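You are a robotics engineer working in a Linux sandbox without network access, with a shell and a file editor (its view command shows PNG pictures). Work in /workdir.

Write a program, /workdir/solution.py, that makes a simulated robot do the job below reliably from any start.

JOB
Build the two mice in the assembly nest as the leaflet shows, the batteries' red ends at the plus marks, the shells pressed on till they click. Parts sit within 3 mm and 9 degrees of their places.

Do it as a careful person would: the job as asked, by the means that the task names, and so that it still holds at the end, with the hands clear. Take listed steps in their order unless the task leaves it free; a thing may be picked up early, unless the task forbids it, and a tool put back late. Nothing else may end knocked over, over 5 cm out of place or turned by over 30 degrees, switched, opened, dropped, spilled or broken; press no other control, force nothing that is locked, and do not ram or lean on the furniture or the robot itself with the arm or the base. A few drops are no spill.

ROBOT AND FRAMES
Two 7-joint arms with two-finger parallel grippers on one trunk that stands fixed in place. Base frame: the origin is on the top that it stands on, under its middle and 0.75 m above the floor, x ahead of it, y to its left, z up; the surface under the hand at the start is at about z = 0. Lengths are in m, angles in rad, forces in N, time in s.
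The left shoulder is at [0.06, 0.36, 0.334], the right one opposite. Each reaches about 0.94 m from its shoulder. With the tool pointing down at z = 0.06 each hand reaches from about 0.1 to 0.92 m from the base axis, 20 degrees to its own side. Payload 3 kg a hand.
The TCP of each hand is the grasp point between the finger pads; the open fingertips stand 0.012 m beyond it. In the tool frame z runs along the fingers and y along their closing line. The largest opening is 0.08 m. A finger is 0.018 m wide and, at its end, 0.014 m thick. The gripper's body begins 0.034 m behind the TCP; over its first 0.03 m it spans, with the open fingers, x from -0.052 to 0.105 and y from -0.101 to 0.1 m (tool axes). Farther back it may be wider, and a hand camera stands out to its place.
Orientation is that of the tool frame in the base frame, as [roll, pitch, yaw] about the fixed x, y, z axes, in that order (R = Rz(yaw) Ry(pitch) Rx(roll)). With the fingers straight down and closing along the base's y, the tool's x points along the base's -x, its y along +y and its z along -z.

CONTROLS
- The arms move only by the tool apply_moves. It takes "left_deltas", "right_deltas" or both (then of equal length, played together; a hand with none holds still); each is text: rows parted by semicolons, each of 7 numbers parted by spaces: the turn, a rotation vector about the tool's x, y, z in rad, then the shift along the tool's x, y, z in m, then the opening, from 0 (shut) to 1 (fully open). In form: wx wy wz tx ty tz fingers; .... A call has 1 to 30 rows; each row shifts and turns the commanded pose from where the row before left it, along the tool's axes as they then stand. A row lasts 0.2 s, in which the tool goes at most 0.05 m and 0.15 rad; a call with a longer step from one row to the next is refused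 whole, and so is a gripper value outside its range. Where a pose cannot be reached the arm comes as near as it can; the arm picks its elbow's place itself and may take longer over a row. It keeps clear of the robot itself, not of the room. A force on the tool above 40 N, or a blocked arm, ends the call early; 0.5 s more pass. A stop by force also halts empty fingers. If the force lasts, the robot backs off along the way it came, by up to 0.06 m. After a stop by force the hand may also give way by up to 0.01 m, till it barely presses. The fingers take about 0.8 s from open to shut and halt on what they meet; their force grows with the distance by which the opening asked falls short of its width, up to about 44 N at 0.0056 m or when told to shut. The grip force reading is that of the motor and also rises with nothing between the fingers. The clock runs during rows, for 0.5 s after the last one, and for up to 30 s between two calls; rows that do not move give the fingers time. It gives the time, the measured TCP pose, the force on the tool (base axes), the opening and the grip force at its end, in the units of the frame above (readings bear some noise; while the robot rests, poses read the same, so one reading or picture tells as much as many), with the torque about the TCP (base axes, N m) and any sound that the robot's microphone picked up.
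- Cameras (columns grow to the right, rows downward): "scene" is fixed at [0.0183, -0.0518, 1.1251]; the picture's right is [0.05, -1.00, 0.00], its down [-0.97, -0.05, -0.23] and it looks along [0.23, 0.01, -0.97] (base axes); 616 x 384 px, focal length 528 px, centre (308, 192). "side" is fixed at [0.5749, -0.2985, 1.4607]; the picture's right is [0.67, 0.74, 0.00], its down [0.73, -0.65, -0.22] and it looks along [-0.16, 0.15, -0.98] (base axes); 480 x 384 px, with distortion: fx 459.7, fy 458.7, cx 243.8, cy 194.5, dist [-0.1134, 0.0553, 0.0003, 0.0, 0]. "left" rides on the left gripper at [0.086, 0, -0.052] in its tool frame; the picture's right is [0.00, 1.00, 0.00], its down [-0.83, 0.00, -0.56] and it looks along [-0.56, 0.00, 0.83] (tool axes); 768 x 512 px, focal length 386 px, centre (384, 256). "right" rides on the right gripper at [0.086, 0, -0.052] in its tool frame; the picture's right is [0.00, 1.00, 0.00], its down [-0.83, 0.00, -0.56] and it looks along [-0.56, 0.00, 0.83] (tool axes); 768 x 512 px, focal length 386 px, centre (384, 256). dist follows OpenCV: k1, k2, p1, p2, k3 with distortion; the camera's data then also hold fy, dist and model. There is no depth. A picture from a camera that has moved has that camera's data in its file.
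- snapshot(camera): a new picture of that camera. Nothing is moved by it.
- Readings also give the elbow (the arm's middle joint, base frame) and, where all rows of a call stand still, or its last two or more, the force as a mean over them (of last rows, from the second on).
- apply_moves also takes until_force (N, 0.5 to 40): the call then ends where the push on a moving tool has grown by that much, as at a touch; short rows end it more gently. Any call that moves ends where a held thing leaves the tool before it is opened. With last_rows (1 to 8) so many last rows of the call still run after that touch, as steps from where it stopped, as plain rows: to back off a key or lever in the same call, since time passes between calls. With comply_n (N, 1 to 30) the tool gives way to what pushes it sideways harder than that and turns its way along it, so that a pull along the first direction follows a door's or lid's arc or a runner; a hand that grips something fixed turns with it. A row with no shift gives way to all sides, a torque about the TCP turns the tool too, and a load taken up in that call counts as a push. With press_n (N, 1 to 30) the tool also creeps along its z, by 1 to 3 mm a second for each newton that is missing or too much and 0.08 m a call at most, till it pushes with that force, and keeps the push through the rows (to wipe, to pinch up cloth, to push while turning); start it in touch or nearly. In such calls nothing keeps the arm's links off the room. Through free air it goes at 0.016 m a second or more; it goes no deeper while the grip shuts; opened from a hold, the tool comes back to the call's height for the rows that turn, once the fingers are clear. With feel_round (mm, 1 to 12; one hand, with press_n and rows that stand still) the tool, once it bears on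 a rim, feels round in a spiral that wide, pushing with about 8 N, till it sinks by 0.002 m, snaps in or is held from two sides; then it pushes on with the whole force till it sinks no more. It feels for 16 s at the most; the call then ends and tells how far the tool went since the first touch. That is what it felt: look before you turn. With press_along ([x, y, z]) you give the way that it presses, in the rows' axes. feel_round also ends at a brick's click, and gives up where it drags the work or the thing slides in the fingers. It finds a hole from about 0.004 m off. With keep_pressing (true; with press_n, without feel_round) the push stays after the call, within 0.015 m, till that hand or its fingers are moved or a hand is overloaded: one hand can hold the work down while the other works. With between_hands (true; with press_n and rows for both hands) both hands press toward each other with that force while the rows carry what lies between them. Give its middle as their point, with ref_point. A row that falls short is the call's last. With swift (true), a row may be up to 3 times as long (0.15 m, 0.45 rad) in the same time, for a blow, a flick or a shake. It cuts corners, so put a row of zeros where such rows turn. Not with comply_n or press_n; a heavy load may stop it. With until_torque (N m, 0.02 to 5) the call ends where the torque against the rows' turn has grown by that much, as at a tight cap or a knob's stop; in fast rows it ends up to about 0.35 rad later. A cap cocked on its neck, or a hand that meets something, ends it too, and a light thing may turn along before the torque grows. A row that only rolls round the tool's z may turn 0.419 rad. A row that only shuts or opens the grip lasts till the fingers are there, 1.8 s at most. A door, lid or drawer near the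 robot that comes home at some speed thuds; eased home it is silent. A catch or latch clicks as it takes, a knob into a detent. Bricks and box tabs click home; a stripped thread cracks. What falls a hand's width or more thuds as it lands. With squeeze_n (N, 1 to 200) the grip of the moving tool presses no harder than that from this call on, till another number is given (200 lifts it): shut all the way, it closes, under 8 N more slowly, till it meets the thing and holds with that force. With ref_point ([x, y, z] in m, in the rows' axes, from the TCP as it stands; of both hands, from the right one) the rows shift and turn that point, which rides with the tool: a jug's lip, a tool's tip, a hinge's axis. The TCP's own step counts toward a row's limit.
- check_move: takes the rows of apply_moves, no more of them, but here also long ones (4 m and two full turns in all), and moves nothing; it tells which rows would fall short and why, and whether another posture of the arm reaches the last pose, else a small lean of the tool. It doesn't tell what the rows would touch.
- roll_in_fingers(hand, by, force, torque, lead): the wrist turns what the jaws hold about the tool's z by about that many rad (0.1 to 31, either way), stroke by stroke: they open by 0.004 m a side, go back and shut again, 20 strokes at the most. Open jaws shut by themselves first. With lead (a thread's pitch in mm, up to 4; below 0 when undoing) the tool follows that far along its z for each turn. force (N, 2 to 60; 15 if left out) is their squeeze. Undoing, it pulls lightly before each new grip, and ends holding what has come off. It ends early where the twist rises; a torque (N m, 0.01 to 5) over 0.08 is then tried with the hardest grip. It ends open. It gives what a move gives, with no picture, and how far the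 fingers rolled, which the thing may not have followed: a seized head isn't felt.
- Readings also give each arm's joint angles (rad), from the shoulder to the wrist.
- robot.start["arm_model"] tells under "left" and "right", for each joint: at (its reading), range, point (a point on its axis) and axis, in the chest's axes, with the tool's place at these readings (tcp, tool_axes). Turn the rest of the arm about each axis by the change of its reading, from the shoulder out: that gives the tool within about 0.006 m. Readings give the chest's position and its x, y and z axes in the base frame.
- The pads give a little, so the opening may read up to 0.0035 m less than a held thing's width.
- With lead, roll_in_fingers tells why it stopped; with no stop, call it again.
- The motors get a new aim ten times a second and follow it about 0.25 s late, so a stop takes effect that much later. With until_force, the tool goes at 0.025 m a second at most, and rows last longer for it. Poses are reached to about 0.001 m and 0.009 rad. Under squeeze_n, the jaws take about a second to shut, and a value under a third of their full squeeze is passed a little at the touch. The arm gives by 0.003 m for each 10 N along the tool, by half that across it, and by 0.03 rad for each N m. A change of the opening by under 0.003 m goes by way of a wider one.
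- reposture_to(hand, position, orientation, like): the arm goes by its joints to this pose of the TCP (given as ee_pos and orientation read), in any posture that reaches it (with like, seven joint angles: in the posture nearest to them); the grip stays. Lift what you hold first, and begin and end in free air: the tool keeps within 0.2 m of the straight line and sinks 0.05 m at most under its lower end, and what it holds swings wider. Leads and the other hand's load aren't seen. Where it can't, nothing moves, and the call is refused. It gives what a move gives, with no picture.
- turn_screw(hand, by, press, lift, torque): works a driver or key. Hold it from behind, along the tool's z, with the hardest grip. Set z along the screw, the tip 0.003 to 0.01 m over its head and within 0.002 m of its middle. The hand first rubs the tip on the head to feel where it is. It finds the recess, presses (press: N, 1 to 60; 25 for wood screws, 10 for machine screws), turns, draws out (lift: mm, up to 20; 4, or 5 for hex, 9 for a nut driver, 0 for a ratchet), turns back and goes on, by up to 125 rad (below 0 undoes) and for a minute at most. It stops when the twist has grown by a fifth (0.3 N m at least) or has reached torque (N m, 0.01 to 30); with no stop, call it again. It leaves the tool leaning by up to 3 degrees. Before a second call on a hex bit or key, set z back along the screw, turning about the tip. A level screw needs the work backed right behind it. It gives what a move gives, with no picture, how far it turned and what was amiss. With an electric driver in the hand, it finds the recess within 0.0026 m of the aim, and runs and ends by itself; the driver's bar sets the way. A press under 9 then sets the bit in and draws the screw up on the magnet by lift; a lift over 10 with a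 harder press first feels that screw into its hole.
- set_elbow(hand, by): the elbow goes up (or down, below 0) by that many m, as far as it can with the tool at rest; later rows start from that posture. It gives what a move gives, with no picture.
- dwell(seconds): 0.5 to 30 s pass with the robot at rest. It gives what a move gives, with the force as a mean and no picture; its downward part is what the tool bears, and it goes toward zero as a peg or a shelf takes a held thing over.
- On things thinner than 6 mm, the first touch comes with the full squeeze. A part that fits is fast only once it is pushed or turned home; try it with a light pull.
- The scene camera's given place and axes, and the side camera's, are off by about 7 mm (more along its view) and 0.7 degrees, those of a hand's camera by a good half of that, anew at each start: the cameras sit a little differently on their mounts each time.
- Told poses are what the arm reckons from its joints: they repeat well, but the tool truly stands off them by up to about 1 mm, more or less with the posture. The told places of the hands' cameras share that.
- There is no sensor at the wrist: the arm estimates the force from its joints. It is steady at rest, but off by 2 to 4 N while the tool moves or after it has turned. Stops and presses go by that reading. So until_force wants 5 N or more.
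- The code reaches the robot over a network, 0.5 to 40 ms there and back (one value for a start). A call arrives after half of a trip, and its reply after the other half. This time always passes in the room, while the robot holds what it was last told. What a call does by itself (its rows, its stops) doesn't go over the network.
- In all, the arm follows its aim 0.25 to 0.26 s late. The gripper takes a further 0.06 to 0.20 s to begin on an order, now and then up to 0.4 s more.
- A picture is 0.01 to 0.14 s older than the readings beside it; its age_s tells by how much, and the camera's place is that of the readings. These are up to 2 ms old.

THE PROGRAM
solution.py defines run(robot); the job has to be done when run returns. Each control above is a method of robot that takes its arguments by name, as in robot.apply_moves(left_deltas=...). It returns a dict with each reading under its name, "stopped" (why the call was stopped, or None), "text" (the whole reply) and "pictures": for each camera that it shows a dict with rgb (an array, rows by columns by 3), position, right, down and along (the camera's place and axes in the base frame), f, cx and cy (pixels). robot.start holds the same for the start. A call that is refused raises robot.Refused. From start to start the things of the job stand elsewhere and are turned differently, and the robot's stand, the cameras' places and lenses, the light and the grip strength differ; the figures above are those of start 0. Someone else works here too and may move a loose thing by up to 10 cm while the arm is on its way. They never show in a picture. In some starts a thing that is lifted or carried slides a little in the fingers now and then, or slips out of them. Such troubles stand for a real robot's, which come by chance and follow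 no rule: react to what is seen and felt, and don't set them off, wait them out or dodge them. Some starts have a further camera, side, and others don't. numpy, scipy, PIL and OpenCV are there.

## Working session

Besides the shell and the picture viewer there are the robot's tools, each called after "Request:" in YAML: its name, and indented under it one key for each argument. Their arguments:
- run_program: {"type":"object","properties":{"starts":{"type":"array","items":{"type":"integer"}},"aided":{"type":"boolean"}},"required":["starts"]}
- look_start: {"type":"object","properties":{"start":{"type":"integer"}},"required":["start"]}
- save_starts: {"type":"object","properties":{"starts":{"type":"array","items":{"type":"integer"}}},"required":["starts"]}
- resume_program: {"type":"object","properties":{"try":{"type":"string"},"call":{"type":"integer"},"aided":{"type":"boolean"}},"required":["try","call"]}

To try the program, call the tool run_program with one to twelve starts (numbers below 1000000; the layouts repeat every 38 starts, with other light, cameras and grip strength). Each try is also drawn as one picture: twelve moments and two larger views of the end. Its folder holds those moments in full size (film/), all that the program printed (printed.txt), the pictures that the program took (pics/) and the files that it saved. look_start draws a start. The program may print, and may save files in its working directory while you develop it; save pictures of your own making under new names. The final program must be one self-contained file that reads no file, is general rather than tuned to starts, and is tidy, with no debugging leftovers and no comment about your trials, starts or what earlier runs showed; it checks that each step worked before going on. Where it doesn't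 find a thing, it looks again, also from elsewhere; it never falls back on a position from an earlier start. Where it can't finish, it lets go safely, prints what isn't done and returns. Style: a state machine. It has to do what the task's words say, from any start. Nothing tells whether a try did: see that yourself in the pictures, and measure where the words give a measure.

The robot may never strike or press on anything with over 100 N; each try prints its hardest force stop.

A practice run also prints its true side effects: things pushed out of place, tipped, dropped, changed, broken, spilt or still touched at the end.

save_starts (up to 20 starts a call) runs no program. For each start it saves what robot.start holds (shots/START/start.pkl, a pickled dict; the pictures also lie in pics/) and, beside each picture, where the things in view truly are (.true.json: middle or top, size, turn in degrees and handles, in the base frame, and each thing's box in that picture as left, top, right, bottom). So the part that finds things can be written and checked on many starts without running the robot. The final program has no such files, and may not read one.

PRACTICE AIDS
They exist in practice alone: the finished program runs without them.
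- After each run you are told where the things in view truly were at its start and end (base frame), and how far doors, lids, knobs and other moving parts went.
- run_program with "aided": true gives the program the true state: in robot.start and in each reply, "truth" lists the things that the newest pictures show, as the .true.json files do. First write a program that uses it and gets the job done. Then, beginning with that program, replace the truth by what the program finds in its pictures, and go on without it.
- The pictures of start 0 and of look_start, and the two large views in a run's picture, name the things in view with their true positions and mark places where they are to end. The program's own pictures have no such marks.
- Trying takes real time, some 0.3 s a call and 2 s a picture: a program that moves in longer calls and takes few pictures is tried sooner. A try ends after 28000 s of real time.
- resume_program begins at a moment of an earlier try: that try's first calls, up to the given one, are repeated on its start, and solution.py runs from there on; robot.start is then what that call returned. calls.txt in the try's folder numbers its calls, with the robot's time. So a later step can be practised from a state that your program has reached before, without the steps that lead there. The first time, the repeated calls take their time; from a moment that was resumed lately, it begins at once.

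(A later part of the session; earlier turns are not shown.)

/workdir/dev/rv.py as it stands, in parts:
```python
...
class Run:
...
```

```bash
cd /workdir/dev; cat src/j_* | tail -n +251
```

```text
            part.pose, self.second_views = before, [view]
            self.planner.spoilt[arm, pick.grip] -= 1.5
            raise Setback(f"the {part.kind.name} doesn't show where it lay")
        self.second_views = []
        pose = gripping(part, pick.grip)
        arm.opening = opening
        rig.move(arm, shift(z=0.028) @ pose, rest=4, until_force=10)
        rig.slide(arm, pose, pace=0.004, until_force=7)
        if arm.pose[2, 3] > pose[2, 3] + 0.002:
            raise Setback(f"the fingers met something {(arm.pose[2, 3] - pose[2, 3]) / MM:.0f} mm above the {part.kind.name}")
        if pick.grip.span > pick.grip.width + MM:      # pads that stand askew first turn the part gently
            rig.jaws(arm, 0, 4)
        rig.jaws(arm, 0, part.kind.squeeze)
        if not pick.grip.width - 0.004 < arm.width < pick.grip.span + 0.002:
            width = arm.width
            rig.jaws(arm, opening)
            if width < 0.002 and part.kind in self.bench.upset:
                self.dismiss(part)
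            raise Setback(f"the fingers shut to {width / MM:.1f} mm on the {part.kind.name}")
        square = arm.width < (pick.grip.width + pick.grip.span) / 2
        nominal = pick.grip.held if square else inverse(pick.grip.tool)
        arm.grip = pose_of(step_of(inverse(arm.pose) @ part.pose @ pick.grip.tool) * (1, 0, 1, 0, 1, 0)) @ nominal
        arm.load, self.tries, self.presses = part, 0, 0
        self.bench.things.remove(part)
        self.planner.spoilt[arm, pick.grip] -= 1.5
        self.planner.spoilt[arm] -= 0.5
        rig.move(arm, shift(z=pick.rise) @ pose)
        return State.INSPECT

    def measure_grip(self, view):
        """Fit the held part; gives how far it has shifted in the fingers."""
        arm, part = self.arm, self.part
        if arm.width < 0.002:
            raise Setback(f"the {part.kind.name} has left the fingers")
        before, middle = arm.grip, shift(*part.mesh.centre)
        others, axes = scene_of(self.bench.around(apply(arm.pose @ before, part.mesh.centre), 0.15)), arm.pose[:3, :3]

        def attempt(slip, slack, reaches, doubt):
            pose, score = fit(part.mesh, arm.pose @ slip @ before, [view], others, slack, reaches, axes)
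            grip = upright(part.kind, inverse(arm.pose) @ pose, -UP)
            distance, angle = gap(upright(part.kind, before, -UP) @ middle, grip @ middle)
            return score - doubt * (0.03 + part.kind.wary * (distance / 0.05 + angle / (250 * DEG))), score, grip

        fits = [attempt(shift(), (1, 0.4, 0.5, 1, 1.5, 1.2), (4, 2, 2), 0)]
        fits += [attempt(slip, (2, 0.5, 2, 2, 6, 3), (12, 4, 2), 1) for slip in SLIPS]
        _, part.score, arm.grip = max(fits, key=lambda found: found[0])
        part.pose = arm.pose @ arm.grip
        points = part.mesh.centre[None] if part.kind.round else part.mesh.points
        return np.linalg.norm(apply(arm.grip, points) - apply(before, points), axis=1).max()

    def inspect(self):
        self.measure_grip(self.rig.look(self.arm))
        doubtful = self.part.score < 0.3 or self.tries >= len(NUDGES)
        self.put = self.planner.destination(replace(self.pick, joints=self.arm.joints), [] if doubtful else self.colours)
        if not self.put:
            raise Setback(f"there is no way to put the {self.part.kind.name} down")
        return State.ALIGN

    # ------------------------------------------------------------ putting down

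    def goal(self):
        """The tool's pose that brings the held part to its place."""
        return self.put.target @ inverse(self.arm.grip)

    def align(self):
        arm, put, rig = self.arm, self.put, self.rig
        self.travel(put)
        rig.move(arm, shift(z=self.part.kind.hover) @ self.goal(), until_force=10)
        view = rig.look(arm)
        if self.measure_grip(view) > 0.003:
            raise Setback(f"the {self.part.kind.name} has shifted in the fingers")
        if put.host:
            self.refit(put.host, view, (1.5, 1.5, 0.6, 0.3, 0.3, 1), (8, 4, 2), [self.part])
        return State.LOWER

    def lower(self):
        arm, put, kind, rig = self.arm, self.put, self.part.kind, self.rig
        goal = shift(z=put.drop) @ self.goal()
        aim = goal @ shift(*NUDGES[self.tries % len(NUDGES)])
        self.tries += 1
        rig.sounds.clear()
        near = 0.01 - put.drop / 2
        if rig.slide(arm, shift(z=kind.hover - put.drop) @ aim, shift(z=near) @ aim, pace=0.005, until_force=8):
            aim = shift(*0.7 * (arm.aim - arm.pose)[:2, 3]) @ aim
            rig.slide(arm, shift(z=near) @ aim, shift(z=-0.005 + put.drop / 3) @ aim, pace=0.001, rest=0, until_force=6)
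        clicks = kind.clicks and put.colour

        def height():
            return arm.pose[2, 3] - goal[2, 3]

        if clicks and height() < 0.0045 and not self.heard_click():
            rig.slide(arm, shift(z=-0.015) @ arm.pose, pace=0.001, rest=0, until_force=22)
        elif not clicks and height() > 0.0015:
            rig.slide(arm, shift(z=-height() - 0.004) @ arm.pose, pace=0.001, rest=0, until_force=9)
        if arm.width < 0.002:
            raise Setback(f"the {kind.name} has left the fingers")
        low, high = (-0.0037 - put.drop, 0.002) if put.host and not clicks else (-np.inf, 0.0045)
        if not low < height() < high and self.tries < 2 * len(NUDGES) and not self.heard_click():
            raise Setback(f"the {kind.name} came to rest {height() / MM:+.1f} mm off its height")
        return State.RELEASE

    def heard_click(self):
        return self.part.kind.clicks and any(word in str(self.rig.sounds) for word in ("snap", "click"))

    def let_go(self, gap):
        arm = self.arm
        self.part.pose = arm.pose @ arm.grip
        self.bench.things.append(self.part)
        arm.load = None
        self.rig.jaws(arm, arm.width + gap)

    def release(self):
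        arm, put, part = self.arm, self.put, self.part
        self.let_go(put.gap)
        part.pose = put.target
        self.rig.move(arm, shift(z=0.01) @ arm.aim, pace=0.004, rest=0)
        if put.colour:
            return State.CHECK
        if lean(part.pose) > 3 * DEG:
            self.bench.upset.add(part.kind)
        self.planner.spoilt[part.kind] += 3
        self.setbacks += 0.5
        self.lift()
        return State.CHOOSE

    def press(self):
        arm, rig = self.put.arm, self.rig
        self.presses += 1
        rig.sounds.clear()
        self.touch_down(self.put, 0.008)
        for force in (20, 30):
            if not self.heard_click():
                rig.slide(arm, shift(z=-0.02) @ arm.pose, pace=0.001, rest=0, until_force=force)
        rig.move(arm, shift(z=0.005) @ arm.pose, rest=0)
        return State.CHECK

    def check(self):
        arm, put, part = self.arm, self.put, self.part
        self.rig.move(arm, shift(z=0.025) @ arm.aim)
        self.rig.jaws(arm, OPEN)
        view = self.rig.look(arm)
        self.refit(put.host, view, (1.5, 1.5, 0.6, 0.3, 0.3, 1), (8, 4, 2))
        part.pose = put.target
        if not self.heard_click():
            self.refit(part, view, (2, 2, 1.5, 2, 2, 3), (10, 4, 2))
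        state = (self.heard_click() or part.score > 0.3) and self.judge([put.colour])
        if not state:
            self.bench.upset.add(part.kind)
            raise Setback(f"the {part.kind.name} doesn't seem to sit in its place")
        self.lift()
        return state

    def judge(self, colours):
        """What follows if the part lies at its place in one of these mice: the next part, or pressing it home."""
        part, middle = self.part, shift(*self.part.mesh.centre)
        for colour, twin in itertools.product(colours, part.kind.twins):
            host = self.bench.mice.get(colour, self.bench.nest)
            distance, angle = gap(host.pose @ part.kind.seat @ twin @ middle, upright(part.kind, part.pose, UP) @ middle)
            if part.kind.clicks and not self.heard_click():
                self.put = self.planner.pressing(part, colour) if distance < 0.006 and angle < 9 * DEG and self.presses < 2 else None
                return self.put and State.PRESS
            if distance < 0.0025 and angle < 6 * DEG:
                self.count_in(colour)
                return State.CHOOSE
        return None

    def count_in(self, colour):
        part, bench = self.part, self.bench
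        bench.things.remove(part)
        bench.built.append(part)
        if colour in bench.mice:
            bench.mice[colour].mesh = bench.mice[colour].mesh.joined(part.mesh, part.kind.seat)
        else:
            bench.mice[colour] = replace(part)
        del self.steps[0][colour]
        self.steps = [step for step in self.steps if step]
        self.planner.spoilt.clear()
        self.planner.missed.clear()
        self.rig.sounds.clear()
        self.search_views, self.setbacks, self.sweeps, self.presses = [], 0, 0, 0
        print(f"The {colour} mouse has its {part.kind.name}.")

    # ------------------------------------------------------------ setbacks and the end

    def lift(self):
        """Rise straight up till the fingers and their load are above all that lies on the bench."""
        arm = self.arm
        lowest = min(arm.pose[2, 3] - TIP, apply(arm.pose @ arm.grip, arm.load.mesh.points)[:, 2].min() if arm.load else np.inf)
        if lowest < CARRY - 0.003:
            self.rig.move(arm, shift(z=CARRY - lowest + arm.pose[2, 3] - arm.aim[2, 3]) @ arm.aim)

    def recover(self):
        arm = self.arm
        if arm.load and arm.width < 0.002:
            self.miss(arm.load.kind, (arm.before + arm.pose)[:3, 3] / 2)
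            self.bench.ghosts.clear()
            self.planner.missed.clear()
            arm.load = None
            arm.opening = arm.width
        self.lift()
        if arm.load:
            return State.INSPECT
        return State.CHOOSE if self.bench.of(NEST) and self.bench.of(LEAFLET) else State.SURVEY

    def finish(self):
        arm = self.arm
        try:
            if arm.load:
                self.lift()
                self.put = self.planner.standing(self.pick, arm.load, arm.grip)
                if self.put:
                    self.rig.swing(arm, self.put.joints, self.put.raised)
        except (Setback, self.rig.robot.Refused) as trouble:
            print(f"Setback while putting the {self.part.kind.name} away: {trouble}")
        try:
            if arm.load:
                self.rig.slide(arm, shift(z=TIP - arm.pose[2, 3]) @ arm.pose, pace=0.004, until_force=6)
                self.let_go(0.008)
            self.lift()
            self.rig.park(arm)
            self.rig.park(self.space.other(arm))
        except (Setback, self.rig.robot.Refused) as trouble:
            print(f"Setback while withdrawing: {trouble}")
        undone = [f"the {colour} mouse's {kind.name}" for step in self.steps for colour, kind in step.items()]
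        print("Not built in: " + ", ".join(undone) if undone else "Both mice are built.")
        return State.DONE


def run(robot):
    Job(robot).run()
```

```bash
cd /workdir/dev; cp -r src src_bak5; cat rv.py t_wheel.py t_crop.py trace_run.py x_drop.py ed.py mods.py
```

```text
"""offline access to a recorded run: R=Run(dir|'19' |'19,0'); R.view(pic), R.fits, R.truth(pic); CLI: rv.py run pic[:kind] ... -> v/rv.png"""
from off import *
import glob
def rundir(r):
    if os.path.isdir(str(r)): return r
    a=str(r).split(','); return sorted(glob.glob('/workdir/runs/%03d_start%s'%(int(a[0]),a[1] if a[1:] else '*')))[0]
class Run:
    def __init__(s,r):
        s.dir=rundir(r); s.start,s.calls=pickle.load(open(s.dir+'/rec.pkl','rb')); s.fits=pickle.load(open(s.dir+'/fits.pkl','rb'))
        s.snaps=[(k,c[1]['camera'],c[2]) for k,c in enumerate(s.calls) if c[0]=='snapshot']; s.tint={}
        for k,cam,r in s.snaps:
            if cam not in s.tint: s.tint[cam]=unit(np.median(s.raw(r,cam)[200:].reshape(-1,3),axis=0))*3**.5
    def raw(s,r,cam): return cv2.imdecode(r['pictures'][cam]['rgb'],1).astype(np.float32)
    def truth(s,pic): return s.snaps[pic-1][2].get('truth')
    def view(s,pic):
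        k,cam,r=s.snaps[pic-1]; p=r['pictures'][cam]; rgb=s.raw(r,cam); rgb/=(s.tint[cam]*np.median(rgb[200::4,::4])).astype(np.float32)
        f=next((f for f in s.fits if f[0]==pic),None)
        if f is None: return View(rgb,(p['f'],p['cx'],p['cy']),camera_pose(p),[])
        v=View(rgb,(p['f'],p['cx'],p['cy']),f[5],[(fingers_mesh(round(f[7]/MM,1)),f[6])]); v.tool=f[6]; return v
    def at(s,pic): return [(f[1],f[2],f[3] or KD[f[2]].mesh,f[4],[(KD[n].mesh,p) for n,p in f[8]]) for f in s.fits if f[0]==pic]
if __name__=='__main__':
    R=Run(sys.argv[1]); ims=[]
    for a in sys.argv[2:]:
        pic,*key=a.split(':'); pic=int(pic); v=R.view(pic)
        if key==['raw']: ims.append(label(cv2.resize((255*np.clip(v.rgb[::-1,::-1]/2.3,0,1)**.7).astype(np.uint8),(630,420),interpolation=cv2.INTER_AREA),a)); continue
        for tag,name,m,p,o in R.at(pic):
            if not key or key[0] in name: ims.append(label(draw(v,[(m,p,o)]),'%d %s %s'%(pic,tag,name)))
    save('rv',tile(ims,min(len(ims),3 if len(ims)!=4 else 2)))
from t_wheel0 import *
def bench_for(R,n,pic):
    rig,b=found(n%38); T=R.truth(pic)
    for k in [*BASES.values(),BOARD]:
        for t in b.of(k): b.things.remove(t); b.built.append(t)
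    for c,k in BASES.items(): b.mice[c]=Thing(k.mesh.joined(BOARD.mesh,BOARD.seat),b.nest.pose@k.seat,k)
    return b
for r in sys.argv[1:]:
  C=cases([r],'wheel','scroll wheel'); 
  for _,pic,R,t in C[:3]+C[3::6]:
    v=R.view(pic); c=np.array(t['centre']); d=np.linalg.norm(v.pose[:3,3]-c)
    if v.covered(v.fingers)[tuple(v.project(c[None])[0].astype(int)[::-1])] or d>.33: continue
    b=bench_for(R,int(r.split(',')[1]),pic); b.upset.add(WHEEL); t0=time.time()
    W=b.of(WHEEL); b.things=[x for x in b.things if x not in W]; p=v.on_level(v.middle[None],0)[0][:2]
    F=b._candidates(WHEEL,[v],np.clip(b.area(WHEEL),p-.25,p+.25),[])
    good=[f for f in F if np.linalg.norm(f.centre-c)<.004]; bad=[f for f in F if np.linalg.norm(f.centre-c)>.012 and not coincides(f,W) and abs(f.centre[2]-.045)>.001]
    bad.sort(key=lambda f:-f.score)
    print(r,pic,'d%.0f %.0fs'%(d*1e3,time.time()-t0),'true %.2f'%max([f.score for f in good],default=0),'#%s'%[i for i,f in enumerate(F) if f in good],'false',['%.2f'%f.score for f in bad[:3]],((bad[0].centre-b.nest.pose[:3,3])*1e3).round() if bad else '')
"""crops round true things: RUN,START:pic:word[:half] ..."""
from rv import *
ims=[]
for a in sys.argv[1:]:
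    r,pic,word,*h=a.split(':'); R=Run(r); pic=int(pic); v=R.view(pic); h=int(h[0]) if h else 60
    T=[t for t in R.truth(pic) if word in t['name'] and 'centre' in t]; mid=v.on_level(v.middle[None],0)[0]
    t=min(T,key=lambda t:np.linalg.norm(t['centre']-mid)+1*(t['tilt']<3)); print(a,t['centre'],t['tilt'])
    c,rw=np.clip(v.project(np.array([t['centre']]))[0].astype(int),0,[767,511])
    im=cv2.copyMakeBorder((255*np.clip(v.rgb/2.3,0,1)**.7).astype(np.uint8),h,h,h,h,0)[rw:rw+2*h,c:c+2*h]
    ims.append(label(cv2.resize(im,(300,300),interpolation=cv2.INTER_CUBIC),a))
save('rv',tile(ims,min(4,len(ims))))
"""logging wrapper: trace.txt, rec.pkl (calls+replies), fits.pkl (what was fitted in which picture)"""
import re, built as S, dbg, pickle, time, os, sys, numpy as np, traceback, builtins, cv2
dbg.bind(S); d6=dbg.d6
np.set_printoptions(suppress=True,linewidth=200,precision=1)
class Rec:
    def __init__(s,robot,log): s.r=robot; s.start=robot.start; s.Refused=robot.Refused; s.calls=[]; s.log=log; s.pics=0; s.truth=None; s.wait=0
    def __getattr__(s,k):
        f=getattr(s.r,k)
        def g(**kw):
            t=time.time()
            try: r=f(**kw)
            except s.Refused as e: s.calls.append((k,kw,str(e))); s.log('   REFUSED',k,kw.get('hand'),np.round(kw.get('position',0),3)*1e3,e); raise
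            s.wait+=time.time()-t; q=dict(r); q['real']=time.time()-t
            if k=='snapshot':
                s.pics+=1; s.truth=r.get('truth'); q['pictures']={c:{**p,'rgb':cv2.imencode('.png',p['rgb'])[1]} for c,p in r['pictures'].items()}
            s.calls.append((k,kw,q))
            if r.get('stopped') and 'force on the tool changed' not in r['stopped'] or r.get('heard'): s.log('   call',len(s.calls),k,r.get('stopped'),r.get('heard'))
            return r
        return g
def run(robot,out='.',quiet=True,hook=None):
    f=open(out+'/trace.txt','w'); T0=time.time(); fits=[]; cur=['']; setbacks=[]
    def log(*a): builtins.print(*a,file=f,flush=True)
    def pr(*a):
        log('>>',*a)
        if not str(a[0]).startswith('The white mouse has') and not str(a[0]).startswith('The blue mouse has'): setbacks.append('[%d] %s'%(len(rec.calls),str(a[0])[:110]))
    S.print=pr; rec=Rec(robot,log); job=S.Job(rec); J=S.Job
    def tr(t):
        c=[u for u in rec.truth or [] if u['name']==dbg.TN.get(t.kind.name) and 'centre' in u]
        if not c: return ''
        u=min(c,key=lambda u:np.linalg.norm(u['centre']-t.centre)); return 'truth-est %s tilt %s/%.0f'%((u['centre']-t.centre)*1e3,u['tilt'],np.degrees(S.lean(t.pose)))
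    def keep(tag,t,view,others=()): fits.append((rec.pics,cur[0]+' '+tag,t.kind.name,t.mesh if t in job.bench.mice.values() else None,t.pose.copy(),view.pose,job.arm.pose,job.arm.width,[(o.kind.name,o.pose.copy()) for o in others]))
    def refit(thing,view,slack,reaches,also=()):
        p=thing.pose; J.refit(job,thing,view,slack,reaches,also); log('   refit',thing.kind.name,d6(p,thing.pose),'%.2f'%thing.score,'pic',rec.pics,tr(thing)); keep('refit',thing,view,also)
    def measure(view):
        g=job.arm.grip; r=J.measure_grip(job,view); s=S.step_of(job.arm.grip@S.inverse(g)); c=job.part.mesh.centre
        log('   grip',(S.apply(job.arm.grip,c)-S.apply(g,c))*1e3,np.degrees(s[3:]),'moved %.1f score %.2f w %.1f'%(r*1e3,job.part.score,job.arm.width*1e3),'pic',rec.pics,tr(job.part)); keep('held',job.part,view); return r
    def refresh(view,point,reach,stale=()):
        r=J.refresh(job,view,point,reach,stale); log('   found','; '.join('%s %.2f'%(t.kind.name,t.score) for t in r),'pic',rec.pics)
        for t in r: keep('found',t,view)
        return r
    job.refit,job.measure_grip,job.refresh=refit,measure,refresh
    def wrap(name):
        def g():
            cur[0]=name; log(name.upper(),'call',len(rec.calls),'t %.0f'%(time.time()-T0),job.part.kind.name if job.part and name not in('choose','search') else '')
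            try: return getattr(J,name)(job)
            finally:
                if name=='plan' and job.pick and job.pick.push is not None: log('   shove',job.pick.arm.name,job.pick.push[:3,3]*1e3,job.pick.pose[:3,3]*1e3,job.pick.pose[:3,2],job.pick.gap)
                elif name=='plan' and job.pick: log('   pick',job.pick.arm.name,'grip %d cost %.1f total %.1f gap %.0f'%(job.part.kind.grips.index(job.pick.grip),job.pick.grip.cost,job.pick.cost,job.pick.gap*1e3),job.part.centre*1e3,job.colours,job.pick.joints,tr(job.part))
                if name=='inspect' and job.put: log('   put',job.put.colour,'cost %.1f'%job.put.cost,job.put.pose[:3,3]*1e3,job.put.joints)
                if name=='lower': log('   lowered',d6(job.goal(),job.arm.pose),'F',job.arm.force,job.rig.sounds)
                if name=='survey': log('   things','; '.join('%s %.2f'%(t.kind.name,t.score) for t in job.bench.things))
        return g
    for st in S.State:
        if st.name!='DONE': setattr(job,st.name.lower(),wrap(st.name.lower()))
    m=re.search(r'start(\d+)',os.getcwd()); N=int(m[1]) if m else 0
    if 380<=N<760: import x_drop; x_drop.install(job,S,log,N)
    try: hook(job,log) if hook else job.run()
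    except Exception: log(traceback.format_exc()); setbacks.append(traceback.format_exc()[-500:])
    finally:
        if out=='.': pickle.dump((robot.start,rec.calls),open('rec.pkl','wb'))
        pickle.dump(fits,open(out+'/fits.pkl','wb'))
        builtins.print('\n'.join(setbacks[:5]+setbacks[5:][-2:]),'| real %.0fs wait %.0fs'%(time.time()-T0,rec.wait))
"""recovery practice (starts 380..759): the fingers let one part of each kind fall on its way"""
import numpy as np
def install(job,S,log,N):
    R=np.random.default_rng(N); rig=job.rig; swing=rig.swing; seen={}
    words=('base','board','wheel','battery','receiver','shell','cover')
    due={w:{int(R.integers(2))} for w in words}; due['wheel']={0,1}; due['receiver']={0,1}
    done=set()
    def g(arm,joints,pose=None):
        if arm.load and job.put and job.put.colour:
            w=arm.load.kind.name.split()[-1]; k=int(len(job.steps[0])==1)
            if k in due[w] and (w,k) not in done:
                done.add((w,k)); way=job.space.route(arm,joints,job.space.other(arm).joints)
                if way is not None:
                    path=np.vstack([arm.joints,way]); f=R.uniform(0.1,0.9)*(len(path)-1); i=int(f)
                    swing(arm,path[i]+(f-i)*(path[i+1]-path[i]))
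                    rig.jaws(arm,arm.width+0.012); rig.jaws(arm,0,arm.load.kind.squeeze)
                    log('   LET FALL',w,arm.pose[:3,3]*1e3,arm.width)
                    if arm.width<0.002: arm.before=arm.pose; raise S.Setback('TEST drop of the '+arm.load.kind.name)
        return swing(arm,joints,pose)
    rig.swing=g
def sub(f,a,b):
    import glob
    f,=glob.glob('/workdir/dev/src/'+f+'*'); s=open(f).read(); assert s.count(a)==1,(f,a,s.count(a)); open(f,'w').write(s.replace(a,b))
"""load the src modules into one namespace"""
import glob,os,types
def load_src(upto='z',skip=''):
    m=types.ModuleType('sol'); import sys; sys.modules['sol']=m
    for f in sorted(glob.glob('/workdir/dev/src/*.py')):
        k=os.path.basename(f)[0]
        if k<=upto and k not in skip: exec(compile(open(f).read(),f,'exec'),m.__dict__)
    return m
```

```bash
cd /workdir/dev; cat tr.py calls.py t_top.py| head -60; python tr.py 28,33 | cut -c1-220 | head -70
```

```text
"""tr.py run[,start] [from [to]] : compact trace; without a range: only the setbacks and successes"""
import sys,re,glob
a=sys.argv[1].split(',')
for d in sorted(glob.glob('/workdir/runs/%03d_start%s'%(int(a[0]),a[1] if a[1:] else '*'))):
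    L=open(d+'/trace.txt').read().split('\n'); call=0; out=[]; lo=int(sys.argv[2]) if sys.argv[2:] else None; hi=int(sys.argv[3]) if sys.argv[3:] else 1e9
    for l in L:
        m=re.match(r'([A-Z]+) call (\d+) t \d+ ?(.*)',l)
        if m: call=int(m[2])
        l=re.sub(r' +',' ',l).replace('[ ','[').replace(' ]',']').replace('truth-est','T').replace('circuit board','board').replace('battery cover','cover').replace('button shell','shell').replace('-0. ','0 ').replace('. ',' ').replace('.]',']')
        if lo is None:
            if l.startswith('>>'): out.append(' +%s'%l.split('has its')[-1].strip(' .') if 'has its' in l else '\n[%d]%s'%(call,l[2:].replace(' Setback in','')[:100]))
        elif lo<=call<=hi:
            if m:
                if m[1] not in('CHOOSE','RECOVER','RELEASE'): out.append('\n%s %s'%(m[1][:3],m[2]))
            else: out.append(' |'+l[:200])
    print('==',d.split('/')[-1],''.join(out))
"""calls.py run,start from to : the calls and their replies in brief"""
from rv import *
R=Run(sys.argv[1])
for k in range(int(sys.argv[2]),int(sys.argv[3])+1):
    name,kw,r=R.calls[k-1]
    if name=='snapshot': print(k,'snapshot'); continue
    if isinstance(r,str): print(k,name,'REFUSED'); continue
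    a=kw.get('hand') or ('left' if 'left_deltas' in kw else 'right'); rows=kw.get(a+'_deltas','').split(';')
    o={x:v for x,v in kw.items() if x in('until_force','press_n','squeeze_n')}
    print(k,name[:5],a[0],len(rows),o or '','t%.1f'%r['time_s'],(np.array(r[a+'_ee_pos'])*1e3).round(1),'F',np.array(r[a+'_force']).round(1),'w%.1f'%(r[a+'_width']*1e3),(r['stopped'] or '')[:int(os.environ.get('W',70))],r.get('heard') or '',np.array(r[a+'_joint angles']).round(2) if os.environ.get('Q') else '')
"""top view of a found layout round a point: n,x,y"""
from off import *
n,x,y=map(int,sys.argv[1].split(',')); rig,b=found(n); K=2.5; im=np.full((800,800,3),255,np.uint8)
f=lambda P:np.c_[400-(P[:,1]*1e3-y)*K,400-(P[:,0]*1e3-x)*K].astype(np.int32)
for t in b.things+rig.space.stands+rig.space.berths:
    for s in t.mesh.solids: cv2.polylines(im,[cv2.convexHull(f(apply(t.pose,s)))],True,(0,0,200) if t in b.parts else (90,90,90),1)
    if t.kind: cv2.putText(im,t.kind.name,tuple(map(int,f(t.centre[None])[0])),0,.45,(200,0,0))
for a in rig.arms: cv2.circle(im,tuple(map(int,f(a.shoulder[None])[0])),int(107*K),(0,160,0))
save('rv',im)
== 028_start33 
[57] ALIGN: the blue base has shifted in the fingers +blue base +white base +board
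[173] SHOVE: the fingers met something beside the board
[190] SHOVE: the fingers met something beside the board
[205] SHOVE: the fingers met something beside the board
[222] SHOVE: the fingers met something beside the board
[239] SHOVE: the fingers met something beside the board
[253] SHOVE: the fingers met something beside the board
[268] SHOVE: the fingers met something beside the board
[283] SHOVE: the left arm was stopped: stopped in row 10 (left hand): the arm was blocked (arm near the r
[289] EXAMINE: the left arm was stopped: stopped (left hand): the arm was blocked (arm near the robot's b
[290] EXAMINE: the left arm was stopped: stopped in row 1 (left hand): the arm was blocked (arm near the 
[299] SHOVE: the fingers met something beside the board
[312] Not built in: the white mouse's board, the white mouse's wheel, the blue mouse's wheel, the white m
```

```bash
cd /workdir/dev; python tr.py 28,33 140 210 | cut -c1-330; python calls.py 28,33 150 190; python t_top.py 33,130,420
```

```text
== 028_start33 
INS 141 | grip [-0.1 -0.1 0.1] [-0.1 -0.3 0] moved 0.3 score 0.51 w 13.9 pic 30 T [0.8 -0.5 0.4] tilt 0/0 | put blue cost 0.2 [391.7 84.7 52] [0.7 0.2 0 2.6 0 0.4 -2.4]
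ALI 142 | grip [0 0 -0] [-0.1 -0.1 -0.1] moved 0.1 score 0.45 w 13.9 pic 31 T [0.7 -0.1 0.8] tilt 0/0 | refit blue base [0.4 0.9 0 -0.1 0 0.2] 0.41 pic 31 T [0.3 0.2 0.4] tilt 0/0
LOW 145 | lowered [0 -0.3 -0.1 -0.1 -0.1 -0.1] F [-1.7 1.7 1.1] []
CHE 149 | refit blue base [0.2 -0.1 0.1 0 0.1 0] 0.51 pic 32 T [0.2 0.3 0.3] tilt 0/0 | refit board [-0.2 0.2 0 -0.1 -0.4 -0] 0.60 pic 32 T [0.1 0.1 0.5] tilt 0/0 |>> The blue mouse has its board.
EXA 152 | found board 1.33 pic 33
PLA 156 | shove left [-32.5 56.3 0] [208 382.4 17.8] [-0.1 -0.4 -0.9] 0.0
SHO 156
EXA 168 | found holder 1.00; board 1.41 pic 34
PLA 173 | shove left [-11.3 64 0] [175.7 427.3 17.9] [-0.6 -0.3 -0.7] 0.0
SHO 173 | REFUSED reposture_to left [176 427 90] it found no way there; nothing moved |>> Setback in SHOVE: the fingers met something beside the board
EXA 185 | found board 1.38 pic 35
PLA 190 | shove left [-11.3 64 0] [175.9 427.3 17.9] [-0.6 -0.3 -0.7] 0.0
SHO 190 | REFUSED reposture_to left [176 427 90] it found no way there; nothing moved |>> Setback in SHOVE: the fingers met something beside the board
EXA 201 | found board 1.38 pic 36
PLA 205 | shove left [-11.3 64 0] [175.9 427.1 17.9] [-0.6 -0.3 -0.7] 0.0
SHO 205 | REFUSED reposture_to left [188 446 94] it found no way there; nothing moved | REFUSED reposture_to left [176 427 90] it found no way there; nothing moved |>> Setback in SHOVE: the fingers met something beside the board
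150 apply l 4  t266.7 [392.   85.9  87.4] F [-2.2 -0.9 -0.7] w22.1   
151 apply l 3 {'squeeze_n': 200} t268.4 [392.   85.9  87.3] F [-2.4 -1.1 -0.4] w79.5   
152 snapshot
153 repos l 1  t271.8 [334.  265.3 132.2] F [-0.2  0.2  0.4] w79.5   
154 repos l 1  t274.1 [449.9 406.1 165.5] F [ 0.   1.1 -0.1] w79.5   
155 repos l 1  t275.3 [243.9 399.9  74.5] F [ 1.   2.1 -0.6] w79.5   
156 snapshot
157 apply l 3  t280.6 [244.8 400.2  84.2] F [ 1.8  1.6 -1. ] w79.5   
158 apply l 3 {'squeeze_n': 200} t282.5 [244.8 400.2  84.1] F [ 1.4  1.8 -1. ] w0.0   
159 repos l 1  t284.7 [354.7 448.8 129.6] F [-1.4  1.5  0.5] w0.0   
160 repos l 1  t286.2 [482.9 524.  172.3] F [-0.1  1.8  1.2] w0.0   
161 repos l 1  t287.6 [496.2 548.4 147.2] F [-1.8 -0.5  1.2] w0.0   
162 repos l 1  t289.2 [207.3 382.   89.9] F [-2.9 -0.4  1.3] w0.0   
163 apply l 5 {'until_force': 10} t291.8 [207.3 382.5  47.8] F [-0.1  1.2  0.3] w0.0   
164 apply l 10 {'until_force': 7} t294.3 [207.5 382.3  17.7] F [ 1.9 -0.7  0.6] w0.0   
165 apply l 19 {'until_force': 10} t298.6 [176.1 438.5  18.8] F [-0.9 -2.2  3.7] w0.0   
166 apply l 2 {'until_force': 8} t299.5 [177.9 435.   17.9] F [-1.2  0.8  0.8] w0.0   
167 apply l 6  t301.2 [177.9 434.5  84. ] F [-1.3  1.8  1.2] w0.0   
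168 apply l 3 {'squeeze_n': 200} t303.1 [177.9 434.5  83.9] F [-1.3  1.5  1.3] w79.9   
169 repos l 1  t305.6 [161.4 647.7 127.6] F [2.3 1.9 1.4] w79.9   
170 repos l 1  t307.9 [402.3 621.9 201. ] F [2.  1.8 0.3] w79.9   
171 repos l 1  t310.2 [577.2 362.2 283.3] F [0.9 3.2 1. ] w79.9   
172 repos l 1  t312.0 [210.4 478.8  75. ] F [4.8 3.6 0.8] w79.9   
173 snapshot
174 apply l 3  t317.2 [210.7 478.9  83.8] F [3.9 3.1 0. ] w79.9   
175 apply l 3 {'squeeze_n': 200} t319.1 [210.8 478.9  83.7] F [4.4 3.7 0. ] w0.0   
176 repos l 1  t321.2 [314.  414.3  99.5] F [3.6 2.4 0.5] w0.0   
177 repos l 1  t322.8 [391.7 314.6 135.8] F [2.9 3.2 2. ] w0.0   
178 repos l 1  t324.6 [205.5 278.  109.9] F [3.9 3.3 0.1] w0.0   
179 repos l 1  t326.4 [194.7 280.1 172. ] F [2.  0.7 0.3] w0.0   
180 reposture_to REFUSED
181 apply l 9  t329.6 [175.6 427.7  90. ] F [3.  1.8 1.6] w0.0   
182 apply l 5 {'until_force': 10} t332.5 [175.8 427.9  48. ] F [ 0.3  1.3 -0.2] w0.0   
183 apply l 10 {'until_force': 7} t335.0 [175.4 427.5  18.1] F [ 1.  -0.4 -0.1] w0.0 stopped in row 10 (left hand): the force on the tool changed by as muc  
184 apply l 6  t336.8 [175.1 427.9  83.8] F [ 0.4 -1.3 -1.6] w0.0   
185 apply l 3 {'squeeze_n': 200} t338.5 [175.1 427.9  83.7] F [ 0.4 -0.9 -0.9] w79.9   
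186 repos l 1  t341.5 [268.4 437.4 234.9] F [-0.3  1.2 -0.9] w79.9   
187 repos l 1  t342.9 [156.1 506.1 149.6] F [ 1.4  0.4 -0.8] w79.9   
188 repos l 1  t344.2 [ 35.9 575.7 166. ] F [ 3.5  0.3 -0.3] w79.9   
189 repos l 1  t345.9 [149.4 517.4  74.9] F [-0.4  0.3 -1. ] w79.9   
190 snapshot
```

View /workdir/v/rv.png

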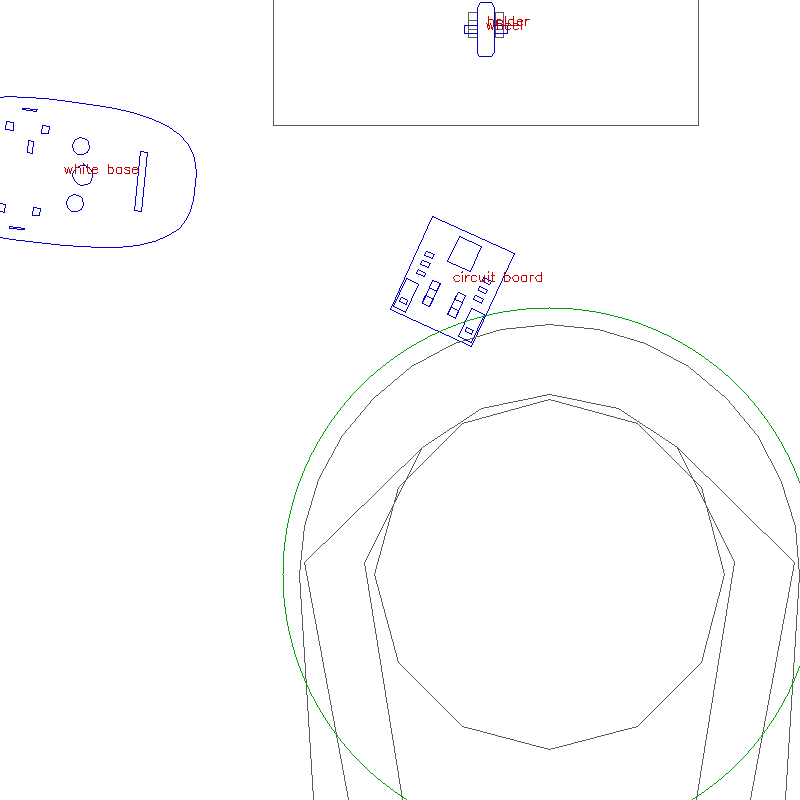

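```bash
cd /workdir/dev; W=150 python calls.py 28,33 190 312 | grep -E "stopped|REF|fell" | cut -c1-260; python tr.py 28,33 205 312 | grep PLA | cut -c1-120; Q=1 python calls.py 28,33 176 184 | cut -c1-200
```

```text
196 reposture_to REFUSED
199 apply l 10 {'until_force': 7} t366.1 [175.8 427.7  18.3] F [0.3 1.3 0.9] w0.0 stopped in row 10 (left hand): the force on the tool changed by as much as was asked; the commanded pose now lies on the row's line, as far along as t  
211 reposture_to REFUSED
213 reposture_to REFUSED
216 apply l 10 {'until_force': 7} t397.9 [175.8 427.   18.2] F [ 2.8  0.7 -0.1] w0.0 stopped in row 10 (left hand): the force on the tool changed by as much as was asked; the commanded pose now lies on the row's line, as far along as t  
227 reposture_to REFUSED
230 apply l 10 {'until_force': 7} t426.3 [175.6 427.8  18.1] F [ 1.2  0.5 -0.6] w0.0 stopped in row 10 (left hand): the force on the tool changed by as much as was asked; the commanded pose now lies on the row's line, as far along as t  
244 reposture_to REFUSED
247 apply l 10 {'until_force': 7} t460.8 [175.4 427.8  18.1] F [0.7 0.9 0.4] w0.0 stopped in row 10 (left hand): the force on the tool changed by as much as was asked; the commanded pose now lies on the row's line, as far along as t  
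258 reposture_to REFUSED
261 apply l 10 {'until_force': 7} t488.9 [175.5 427.4  18.2] F [-1.  -0.2  1.2] w0.0 stopped in row 10 (left hand): the force on the tool changed by as much as was asked; the commanded pose now lies on the row's line, as far along as t  
272 reposture_to REFUSED
274 reposture_to REFUSED
277 apply l 10 {'until_force': 7} t519.2 [175.4 427.1  18.3] F [-1.3  0.   1.7] w0.0 stopped in row 10 (left hand): the force on the tool changed by as much as was asked; the commanded pose now lies on the row's line, as far along as t  
287 reposture_to REFUSED
288 apply l 16  t539.7 [ 20.5 620.5 154.4] F [ 3.6  4.3 -0.2] w0.0 stopped in row 10 (left hand): the arm was blocked (arm near the robot's body); the commanded pose is now the measured one  
290 repos l 1  t543.4 [ 20.4 620.5 154.4] F [3.  3.7 0.5] w79.9 stopped (left hand): the arm was blocked (arm near the robot's body); the commanded pose is now the measured one  
291 reposture_to REFUSED
292 apply l 9  t545.1 [ 20.4 620.5 154.4] F [3.5 3.5 0.7] w79.9 stopped in row 1 (left hand): the arm was blocked (arm near the robot's body); the commanded pose is now the measured one  
309 reposture_to REFUSED
312 apply l 10 {'until_force': 7} t583.3 [176.2 426.6  18. ] F [2.  0.9 0.3] w0.0 stopped in row 10 (left hand): the force on the tool changed by as much as was asked; the commanded pose now lies on the row's line, as far along as t  
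PLA 205 | shove left [-11.3 64 0] [175.9 427.1 17.9] [-0.6 -0.3 -0.7] 0.0
PLA 222 | shove left [-11.3 64 0] [175.9 427.3 17.9] [-0.6 -0.3 -0.7] 0.0
PLA 239 | shove left [-11.3 64 0] [175.8 427.5 17.9] [-0.6 -0.3 -0.7] 0.0
PLA 253 | shove left [-11.3 64 0] [175.9 427.3 17.9] [-0.6 -0.3 -0.7] 0.0
PLA 268 | shove left [-11.3 64 0] [175.8 427.4 17.9] [-0.6 -0.3 -0.7] 0.0
PLA 283 | shove left [-11.3 64 0] [175.8 427.4 17.9] [-0.6 -0.3 -0.7] 0.0
PLA 299 | shove left [-11.3 64 0] [176.2 426.4 17.9] [-0.6 -0.3 -0.7] 0.0
176 repos l 1  t321.2 [314.  414.3  99.5] F [3.6 2.4 0.5] w0.0   [-0.43  0.11  0.14  2.67  0.12  1.1   0.  ]
177 repos l 1  t322.8 [391.7 314.6 135.8] F [2.9 3.2 2. ] w0.0   [-0.65  0.05  0.66  2.58  0.26  1.07  0.06]
178 repos l 1  t324.6 [205.5 278.  109.9] F [3.9 3.3 0.1] w0.0   [-1.21  0.7   1.07  2.7  -0.16  1.39  0.3 ]
179 repos l 1  t326.4 [194.7 280.1 172. ] F [2.  0.7 0.3] w0.0   [-1.79  1.37  1.47  2.83 -0.62  1.7   0.57]
180 reposture_to REFUSED
181 apply l 9  t329.6 [175.6 427.7  90. ] F [3.  1.8 1.6] w0.0   [-2.36  0.55  1.57  2.97 -0.66  1.19  0.08]
182 apply l 5 {'until_force': 10} t332.5 [175.8 427.9  48. ] F [ 0.3  1.3 -0.2] w0.0   [-1.88  0.39  1.12  2.96 -0.59  0.94 -0.  ]
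183 apply l 10 {'until_force': 7} t335.0 [175.4 427.5  18.1] F [ 1.  -0.4 -0.1] w0.0 stopped in row 10 (left hand): the force on the tool changed by as muc  [-1.67  0.5   0.84  2.91 -0.73  0.88  0.09]
184 apply l 6  t336.8 [175.1 427.9  83.8] F [ 0.4 -1.3 -1.6] w0.0   [-2.37  0.32  1.66  3.   -0.44  1.04 -0.1 ]
```

```bash
cd /workdir/dev; python tr.py 28,30 | cut -c1-200; python - <<'E'
from rv import *
R=Run('28,30'); last=None
for i,(k,cam,r) in enumerate(R.snaps):
    for t in r.get('truth') or []:
        if t['name'].startswith('white') and 'base' in t['name'] or t['name']=='white base':
            s=(tuple(t['centre']),t['tilt'])
            if s!=last: print(i+1,k+1,t['name'],s); last=s
E
```

```text
== 028_start30 
[37] ALIGN: the white base has shifted in the fingers +white base +blue base +board +board +wheel +wheel +battery +battery +receiver
[335] GRASP: the right arm was stopped: it fell short
[349] GRASP: the fingers shut to 0.0 mm on the receiver
[374] GRASP: the receiver doesn't show where it lay
[383] EXAMINE: the receiver isn't where it was
[387] EXAMINE: what seemed to be a receiver doesn't look like one from close by
[396] EXAMINE: what seemed to be a receiver doesn't look like one from close by
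[401] EXAMINE: what seemed to be a receiver doesn't look like one from close by
[407] GRASP: the receiver doesn't show where it lay
[418] GRASP: the fingers shut to 0.0 mm on the receiver
[437] GRASP: the receiver doesn't show where it lay
[445] EXAMINE: what seemed to be a receiver doesn't look like one from close by
[453] EXAMINE: what seemed to be a receiver doesn't look like one from close by
[457] EXAMINE: what seemed to be a receiver doesn't look like one from close by
[465] EXAMINE: the receiver isn't where it was
[473] EXAMINE: what seemed to be a receiver doesn't look like one from close by
[477] EXAMINE: the receiver isn't where it was
[479] Not built in: the white mouse's receiver, the white mouse's white shell, the blue mouse's blue shel
1 5 white mouse base ((0.356, 0.16, 0.008), 0)
10 37 white mouse base ((0.356, 0.16, 0.081), 0)
11 40 white mouse base ((0.316, 0.045, 0.045), 18)
12 42 white mouse base ((0.316, 0.045, 0.096), 18)
13 47 white mouse base ((0.315, 0.045, 0.05), 1)
14 54 white mouse base ((0.315, 0.045, 0.028), 0)
52 253 white mouse base ((0.314, 0.045, 0.028), 0)
85 435 white mouse base ((0.323, 0.029, 0.033), 5)
```

```bash
cd /workdir/dev; python tr.py 28,30 330 440 | cut -c1-250;  W=100 python calls.py 28,30 418 440 | cut -c1-200
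```

```text
== 028_start30 
PLA 335 | pick right grip 49 cost 3.1 total 11.3 gap 12 [46.3 232 9.1] ['white'] [0.9 0.6 0.7 2.3 0.8 -0.1 -1.5] T [-0.3 0 -0.1] tilt 0/0
GRA 335 | REFUSED reposture_to right [47 231 95] it found no way there; nothing moved |>> Setback in GRASP: the right arm was stopped: it fell short
EXA 343 | found receiver 1.54 pic 68
PLA 349 | pick right grip 110 cost 4.2 total 13.0 gap 12 [46.4 232.2 9.1] ['white'] [1.4 0.5 0.1 2.1 -1.8 0.1 1.8] T [-0.4 -0.2 -0.1] tilt 0/0
GRA 349 | refit receiver [0 -0.3 0 0 0 -1.5] 0.86 pic 69 T [-0.6 -0.5 -0.1] tilt 0/0 |>> Setback in GRASP: the fingers shut to 0.0 mm on the receiver
EXA 367 | found receiver 1.11 pic 70
PLA 374 | pick right grip 25 cost 3.4 total 10.4 gap 12 [42.1 196.7 9.1] ['white'] [0.4 0.8 1.1 2.4 0.3 0 1.5] T [-6.1 1.3 -0.1] tilt 180/0
GRA 374 | refit receiver [1.4 -0.1 0 0 -0.1 -0.1] 0.23 pic 71 T [-7.4 1.8 -0.1] tilt 180/0 |>> Setback in GRASP: the receiver doesn't show where it lay
EXA 383 | found pic 72 |>> Setback in EXAMINE: the receiver isn't where it was
SEA 385 | found receiver 0.96 pic 73
EXA 387 | found holder 1.10; receiver 1.03 pic 74 |>> Setback in EXAMINE: what seemed to be a receiver doesn't look like one from close by
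SEA 392 | found holder 1.19; white cover 1.46 pic 75
SEA 394 | found holder 1.35; white cover 1.57; white shell 1.46; receiver 0.92 pic 76
EXA 396 | refit white base [-0.1 0 0.1 0.1 -0.1 0.1] 0.59 pic 77 T [0.5 0.2 -9.8] tilt 0/0 | found receiver 0.96 pic 77 |>> Setback in EXAMINE: what seemed to be a receiver doesn't look like one from close by
SEA 399 | found holder 1.20; white shell 1.38; receiver 0.97 pic 78
EXA 401 | refit white base [0.2 0.2 0.1 0 -0.1 0] 0.56 pic 79 T [0.3 0 -10] tilt 0/0 | found receiver 0.92 pic 79 |>> Setback in EXAMINE: what seemed to be a receiver doesn't look like one from close by
SEA 403 | found receiver 1.29 pic 80
EXA 405 | refit white base [-0.2 -0.2 -0.3 -0.1 0 -0] 0.68 pic 81 T [0.5 0.2 -9.7] tilt 0/0 | found receiver 1.28 pic 81
PLA 407 | pick right grip 0 cost 0.0 total 0.2 gap 12 [287.7 45.2 39.9] ['white'] [0.9 0.2 0.2 2.5 0 0.4 -2.1] T [-7.7 -111.2 -2.9] tilt 0/3
GRA 407 | refit receiver [3.7 -1.5 -0.1 0 0 0] 0.27 pic 82 T [-4 -112.8 -3] tilt 0/3 |>> Setback in GRASP: the receiver doesn't show where it lay
EXA 413 | refit white base [0.2 -0.3 -0.1 -0.1 0 0] 0.69 pic 83 T [0.3 0.4 -9.5] tilt 0/0 | found receiver 1.15 pic 83
PLA 418 | pick right grip 3 cost 0.6 total 7.1 gap 12 [288 46.4 35.4] ['white'] [0.4 0.3 0.6 2.4 0 0.7 -2.2] T [-8 -112.4 1.6] tilt 0/4
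GRA 418 | refit receiver [-2 -0.8 -1.2 -0.7 -0.1 0.8] 0.36 pic 84 T [-9.9 -113 2.9] tilt 0/3 |>> Setback in GRASP: the fingers shut to 0.0 mm on the receiver
SEA 430 | found receiver 1.29 pic 85
EXA 435 | refit white base [1.2 0.3 -0.1 0 0 1.3] 0.08 pic 86 T [8.1 -15.9 -4.5] tilt 5/0 | refit blue base [0.2 0.4 0.2 0.1 0.6 -0.1] 0.44 pic 86 T [-0.4 -0.2 -10.7] tilt 0/0 | found receiver 1.12 pic 86
PLA 437 | pick right grip 8 cost 2.6 total 10.6 gap 12 [349.9 7.3 16.8] ['white'] [1.5 0.3 -0.5 2.4 0 0.7 -0.7] T [-69.9 -73.3 20.2] tilt 0/0
GRA 437 | refit receiver [-1.1 0.1 0 0 0 -0.2] 0.04 pic 87 T [-69.6 -72.3 20.2] tilt 0/0 |>> Setback in GRASP: the receiver doesn't show where it lay
418 snapshot
419 repos l 1  t901.3 [466.7 145.4 364.9] F [-1.  -0.2  0. ] w79.9   
420 repos l 1  t903.1 [399.7 360.1 599.9] F [-0.4 -0.8 -1.2] w79.9   
421 repos r 1  t905.3 [ 488.1 -130.9  339.1] F [1.6 1.  0.5] w79.9   
422 repos r 1  t907.5 [287.9  47.4  95.2] F [-0.3 -1.9  2.2] w79.9   
423 apply r 3 {'until_force': 10} t908.6 [288.   47.3  93.9] F [ 1.   0.5 -1. ] w79.9   
424 snapshot
425 apply r 5 {'until_force': 10} t910.8 [290.1  47.2  75.8] F [-2.2  1.6  1.2] w27.2   
426 apply r 9 {'until_force': 7} t913.1 [290.1  47.8  48.5] F [ 2.1 -1.6  1.1] w27.2 stopped in row 9 (right hand): the force on the tool changed by as much as was asked; the commanded   
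427 apply r 3 {'squeeze_n': 200} t914.7 [290.1  47.8  48.5] F [ 2.4 -2.1 -1.9] w0.0   
428 apply r 3 {'squeeze_n': 200} t916.3 [290.4  48.1  49.2] F [3.9 0.3 0.8] w27.9   
429 apply r 4  t917.6 [290.3  47.4  83.4] F [ 1.4 -0.6 -2.9] w28.1   
430 apply r 3 {'squeeze_n': 200} t919.3 [290.3  47.4  83.3] F [ 1.3 -0.5 -2.8] w79.9   
431 repos r 1  t922.2 [ 495.7 -135.5  330.2] F [ 2.5  1.5 -1.3] w79.9   
432 repos r 1  t924.4 [ 400.  -360.4  600.6] F [ 5.1  5.2 -2.2] w79.9   
433 repos l 1  t926.8 [465.  148.2 370.6] F [-2.2 -1.1 -3.9] w79.9   
434 repos l 1  t928.4 [309.5   8.4 114.3] F [ 0.9 -3.2 -2.9] w79.9   
435 snapshot
436 repos l 1  t959.1 [376.7 -36.2 103.4] F [-1.5 -2.8 -1. ] w79.9   
437 snapshot
438 repos l 1  t985.0 [502.5 143.4 385.2] F [-0.4 -0.5 -0.5] w79.9   
439 repos l 1  t986.7 [399.5 359.3 599.8] F [ 1.4  0.1 -1.9] w79.9   
440 repos r 1  t988.2 [ 495.4 -217.6  437.9] F [ 5.3  1.1 -2. ] w79.9   
```

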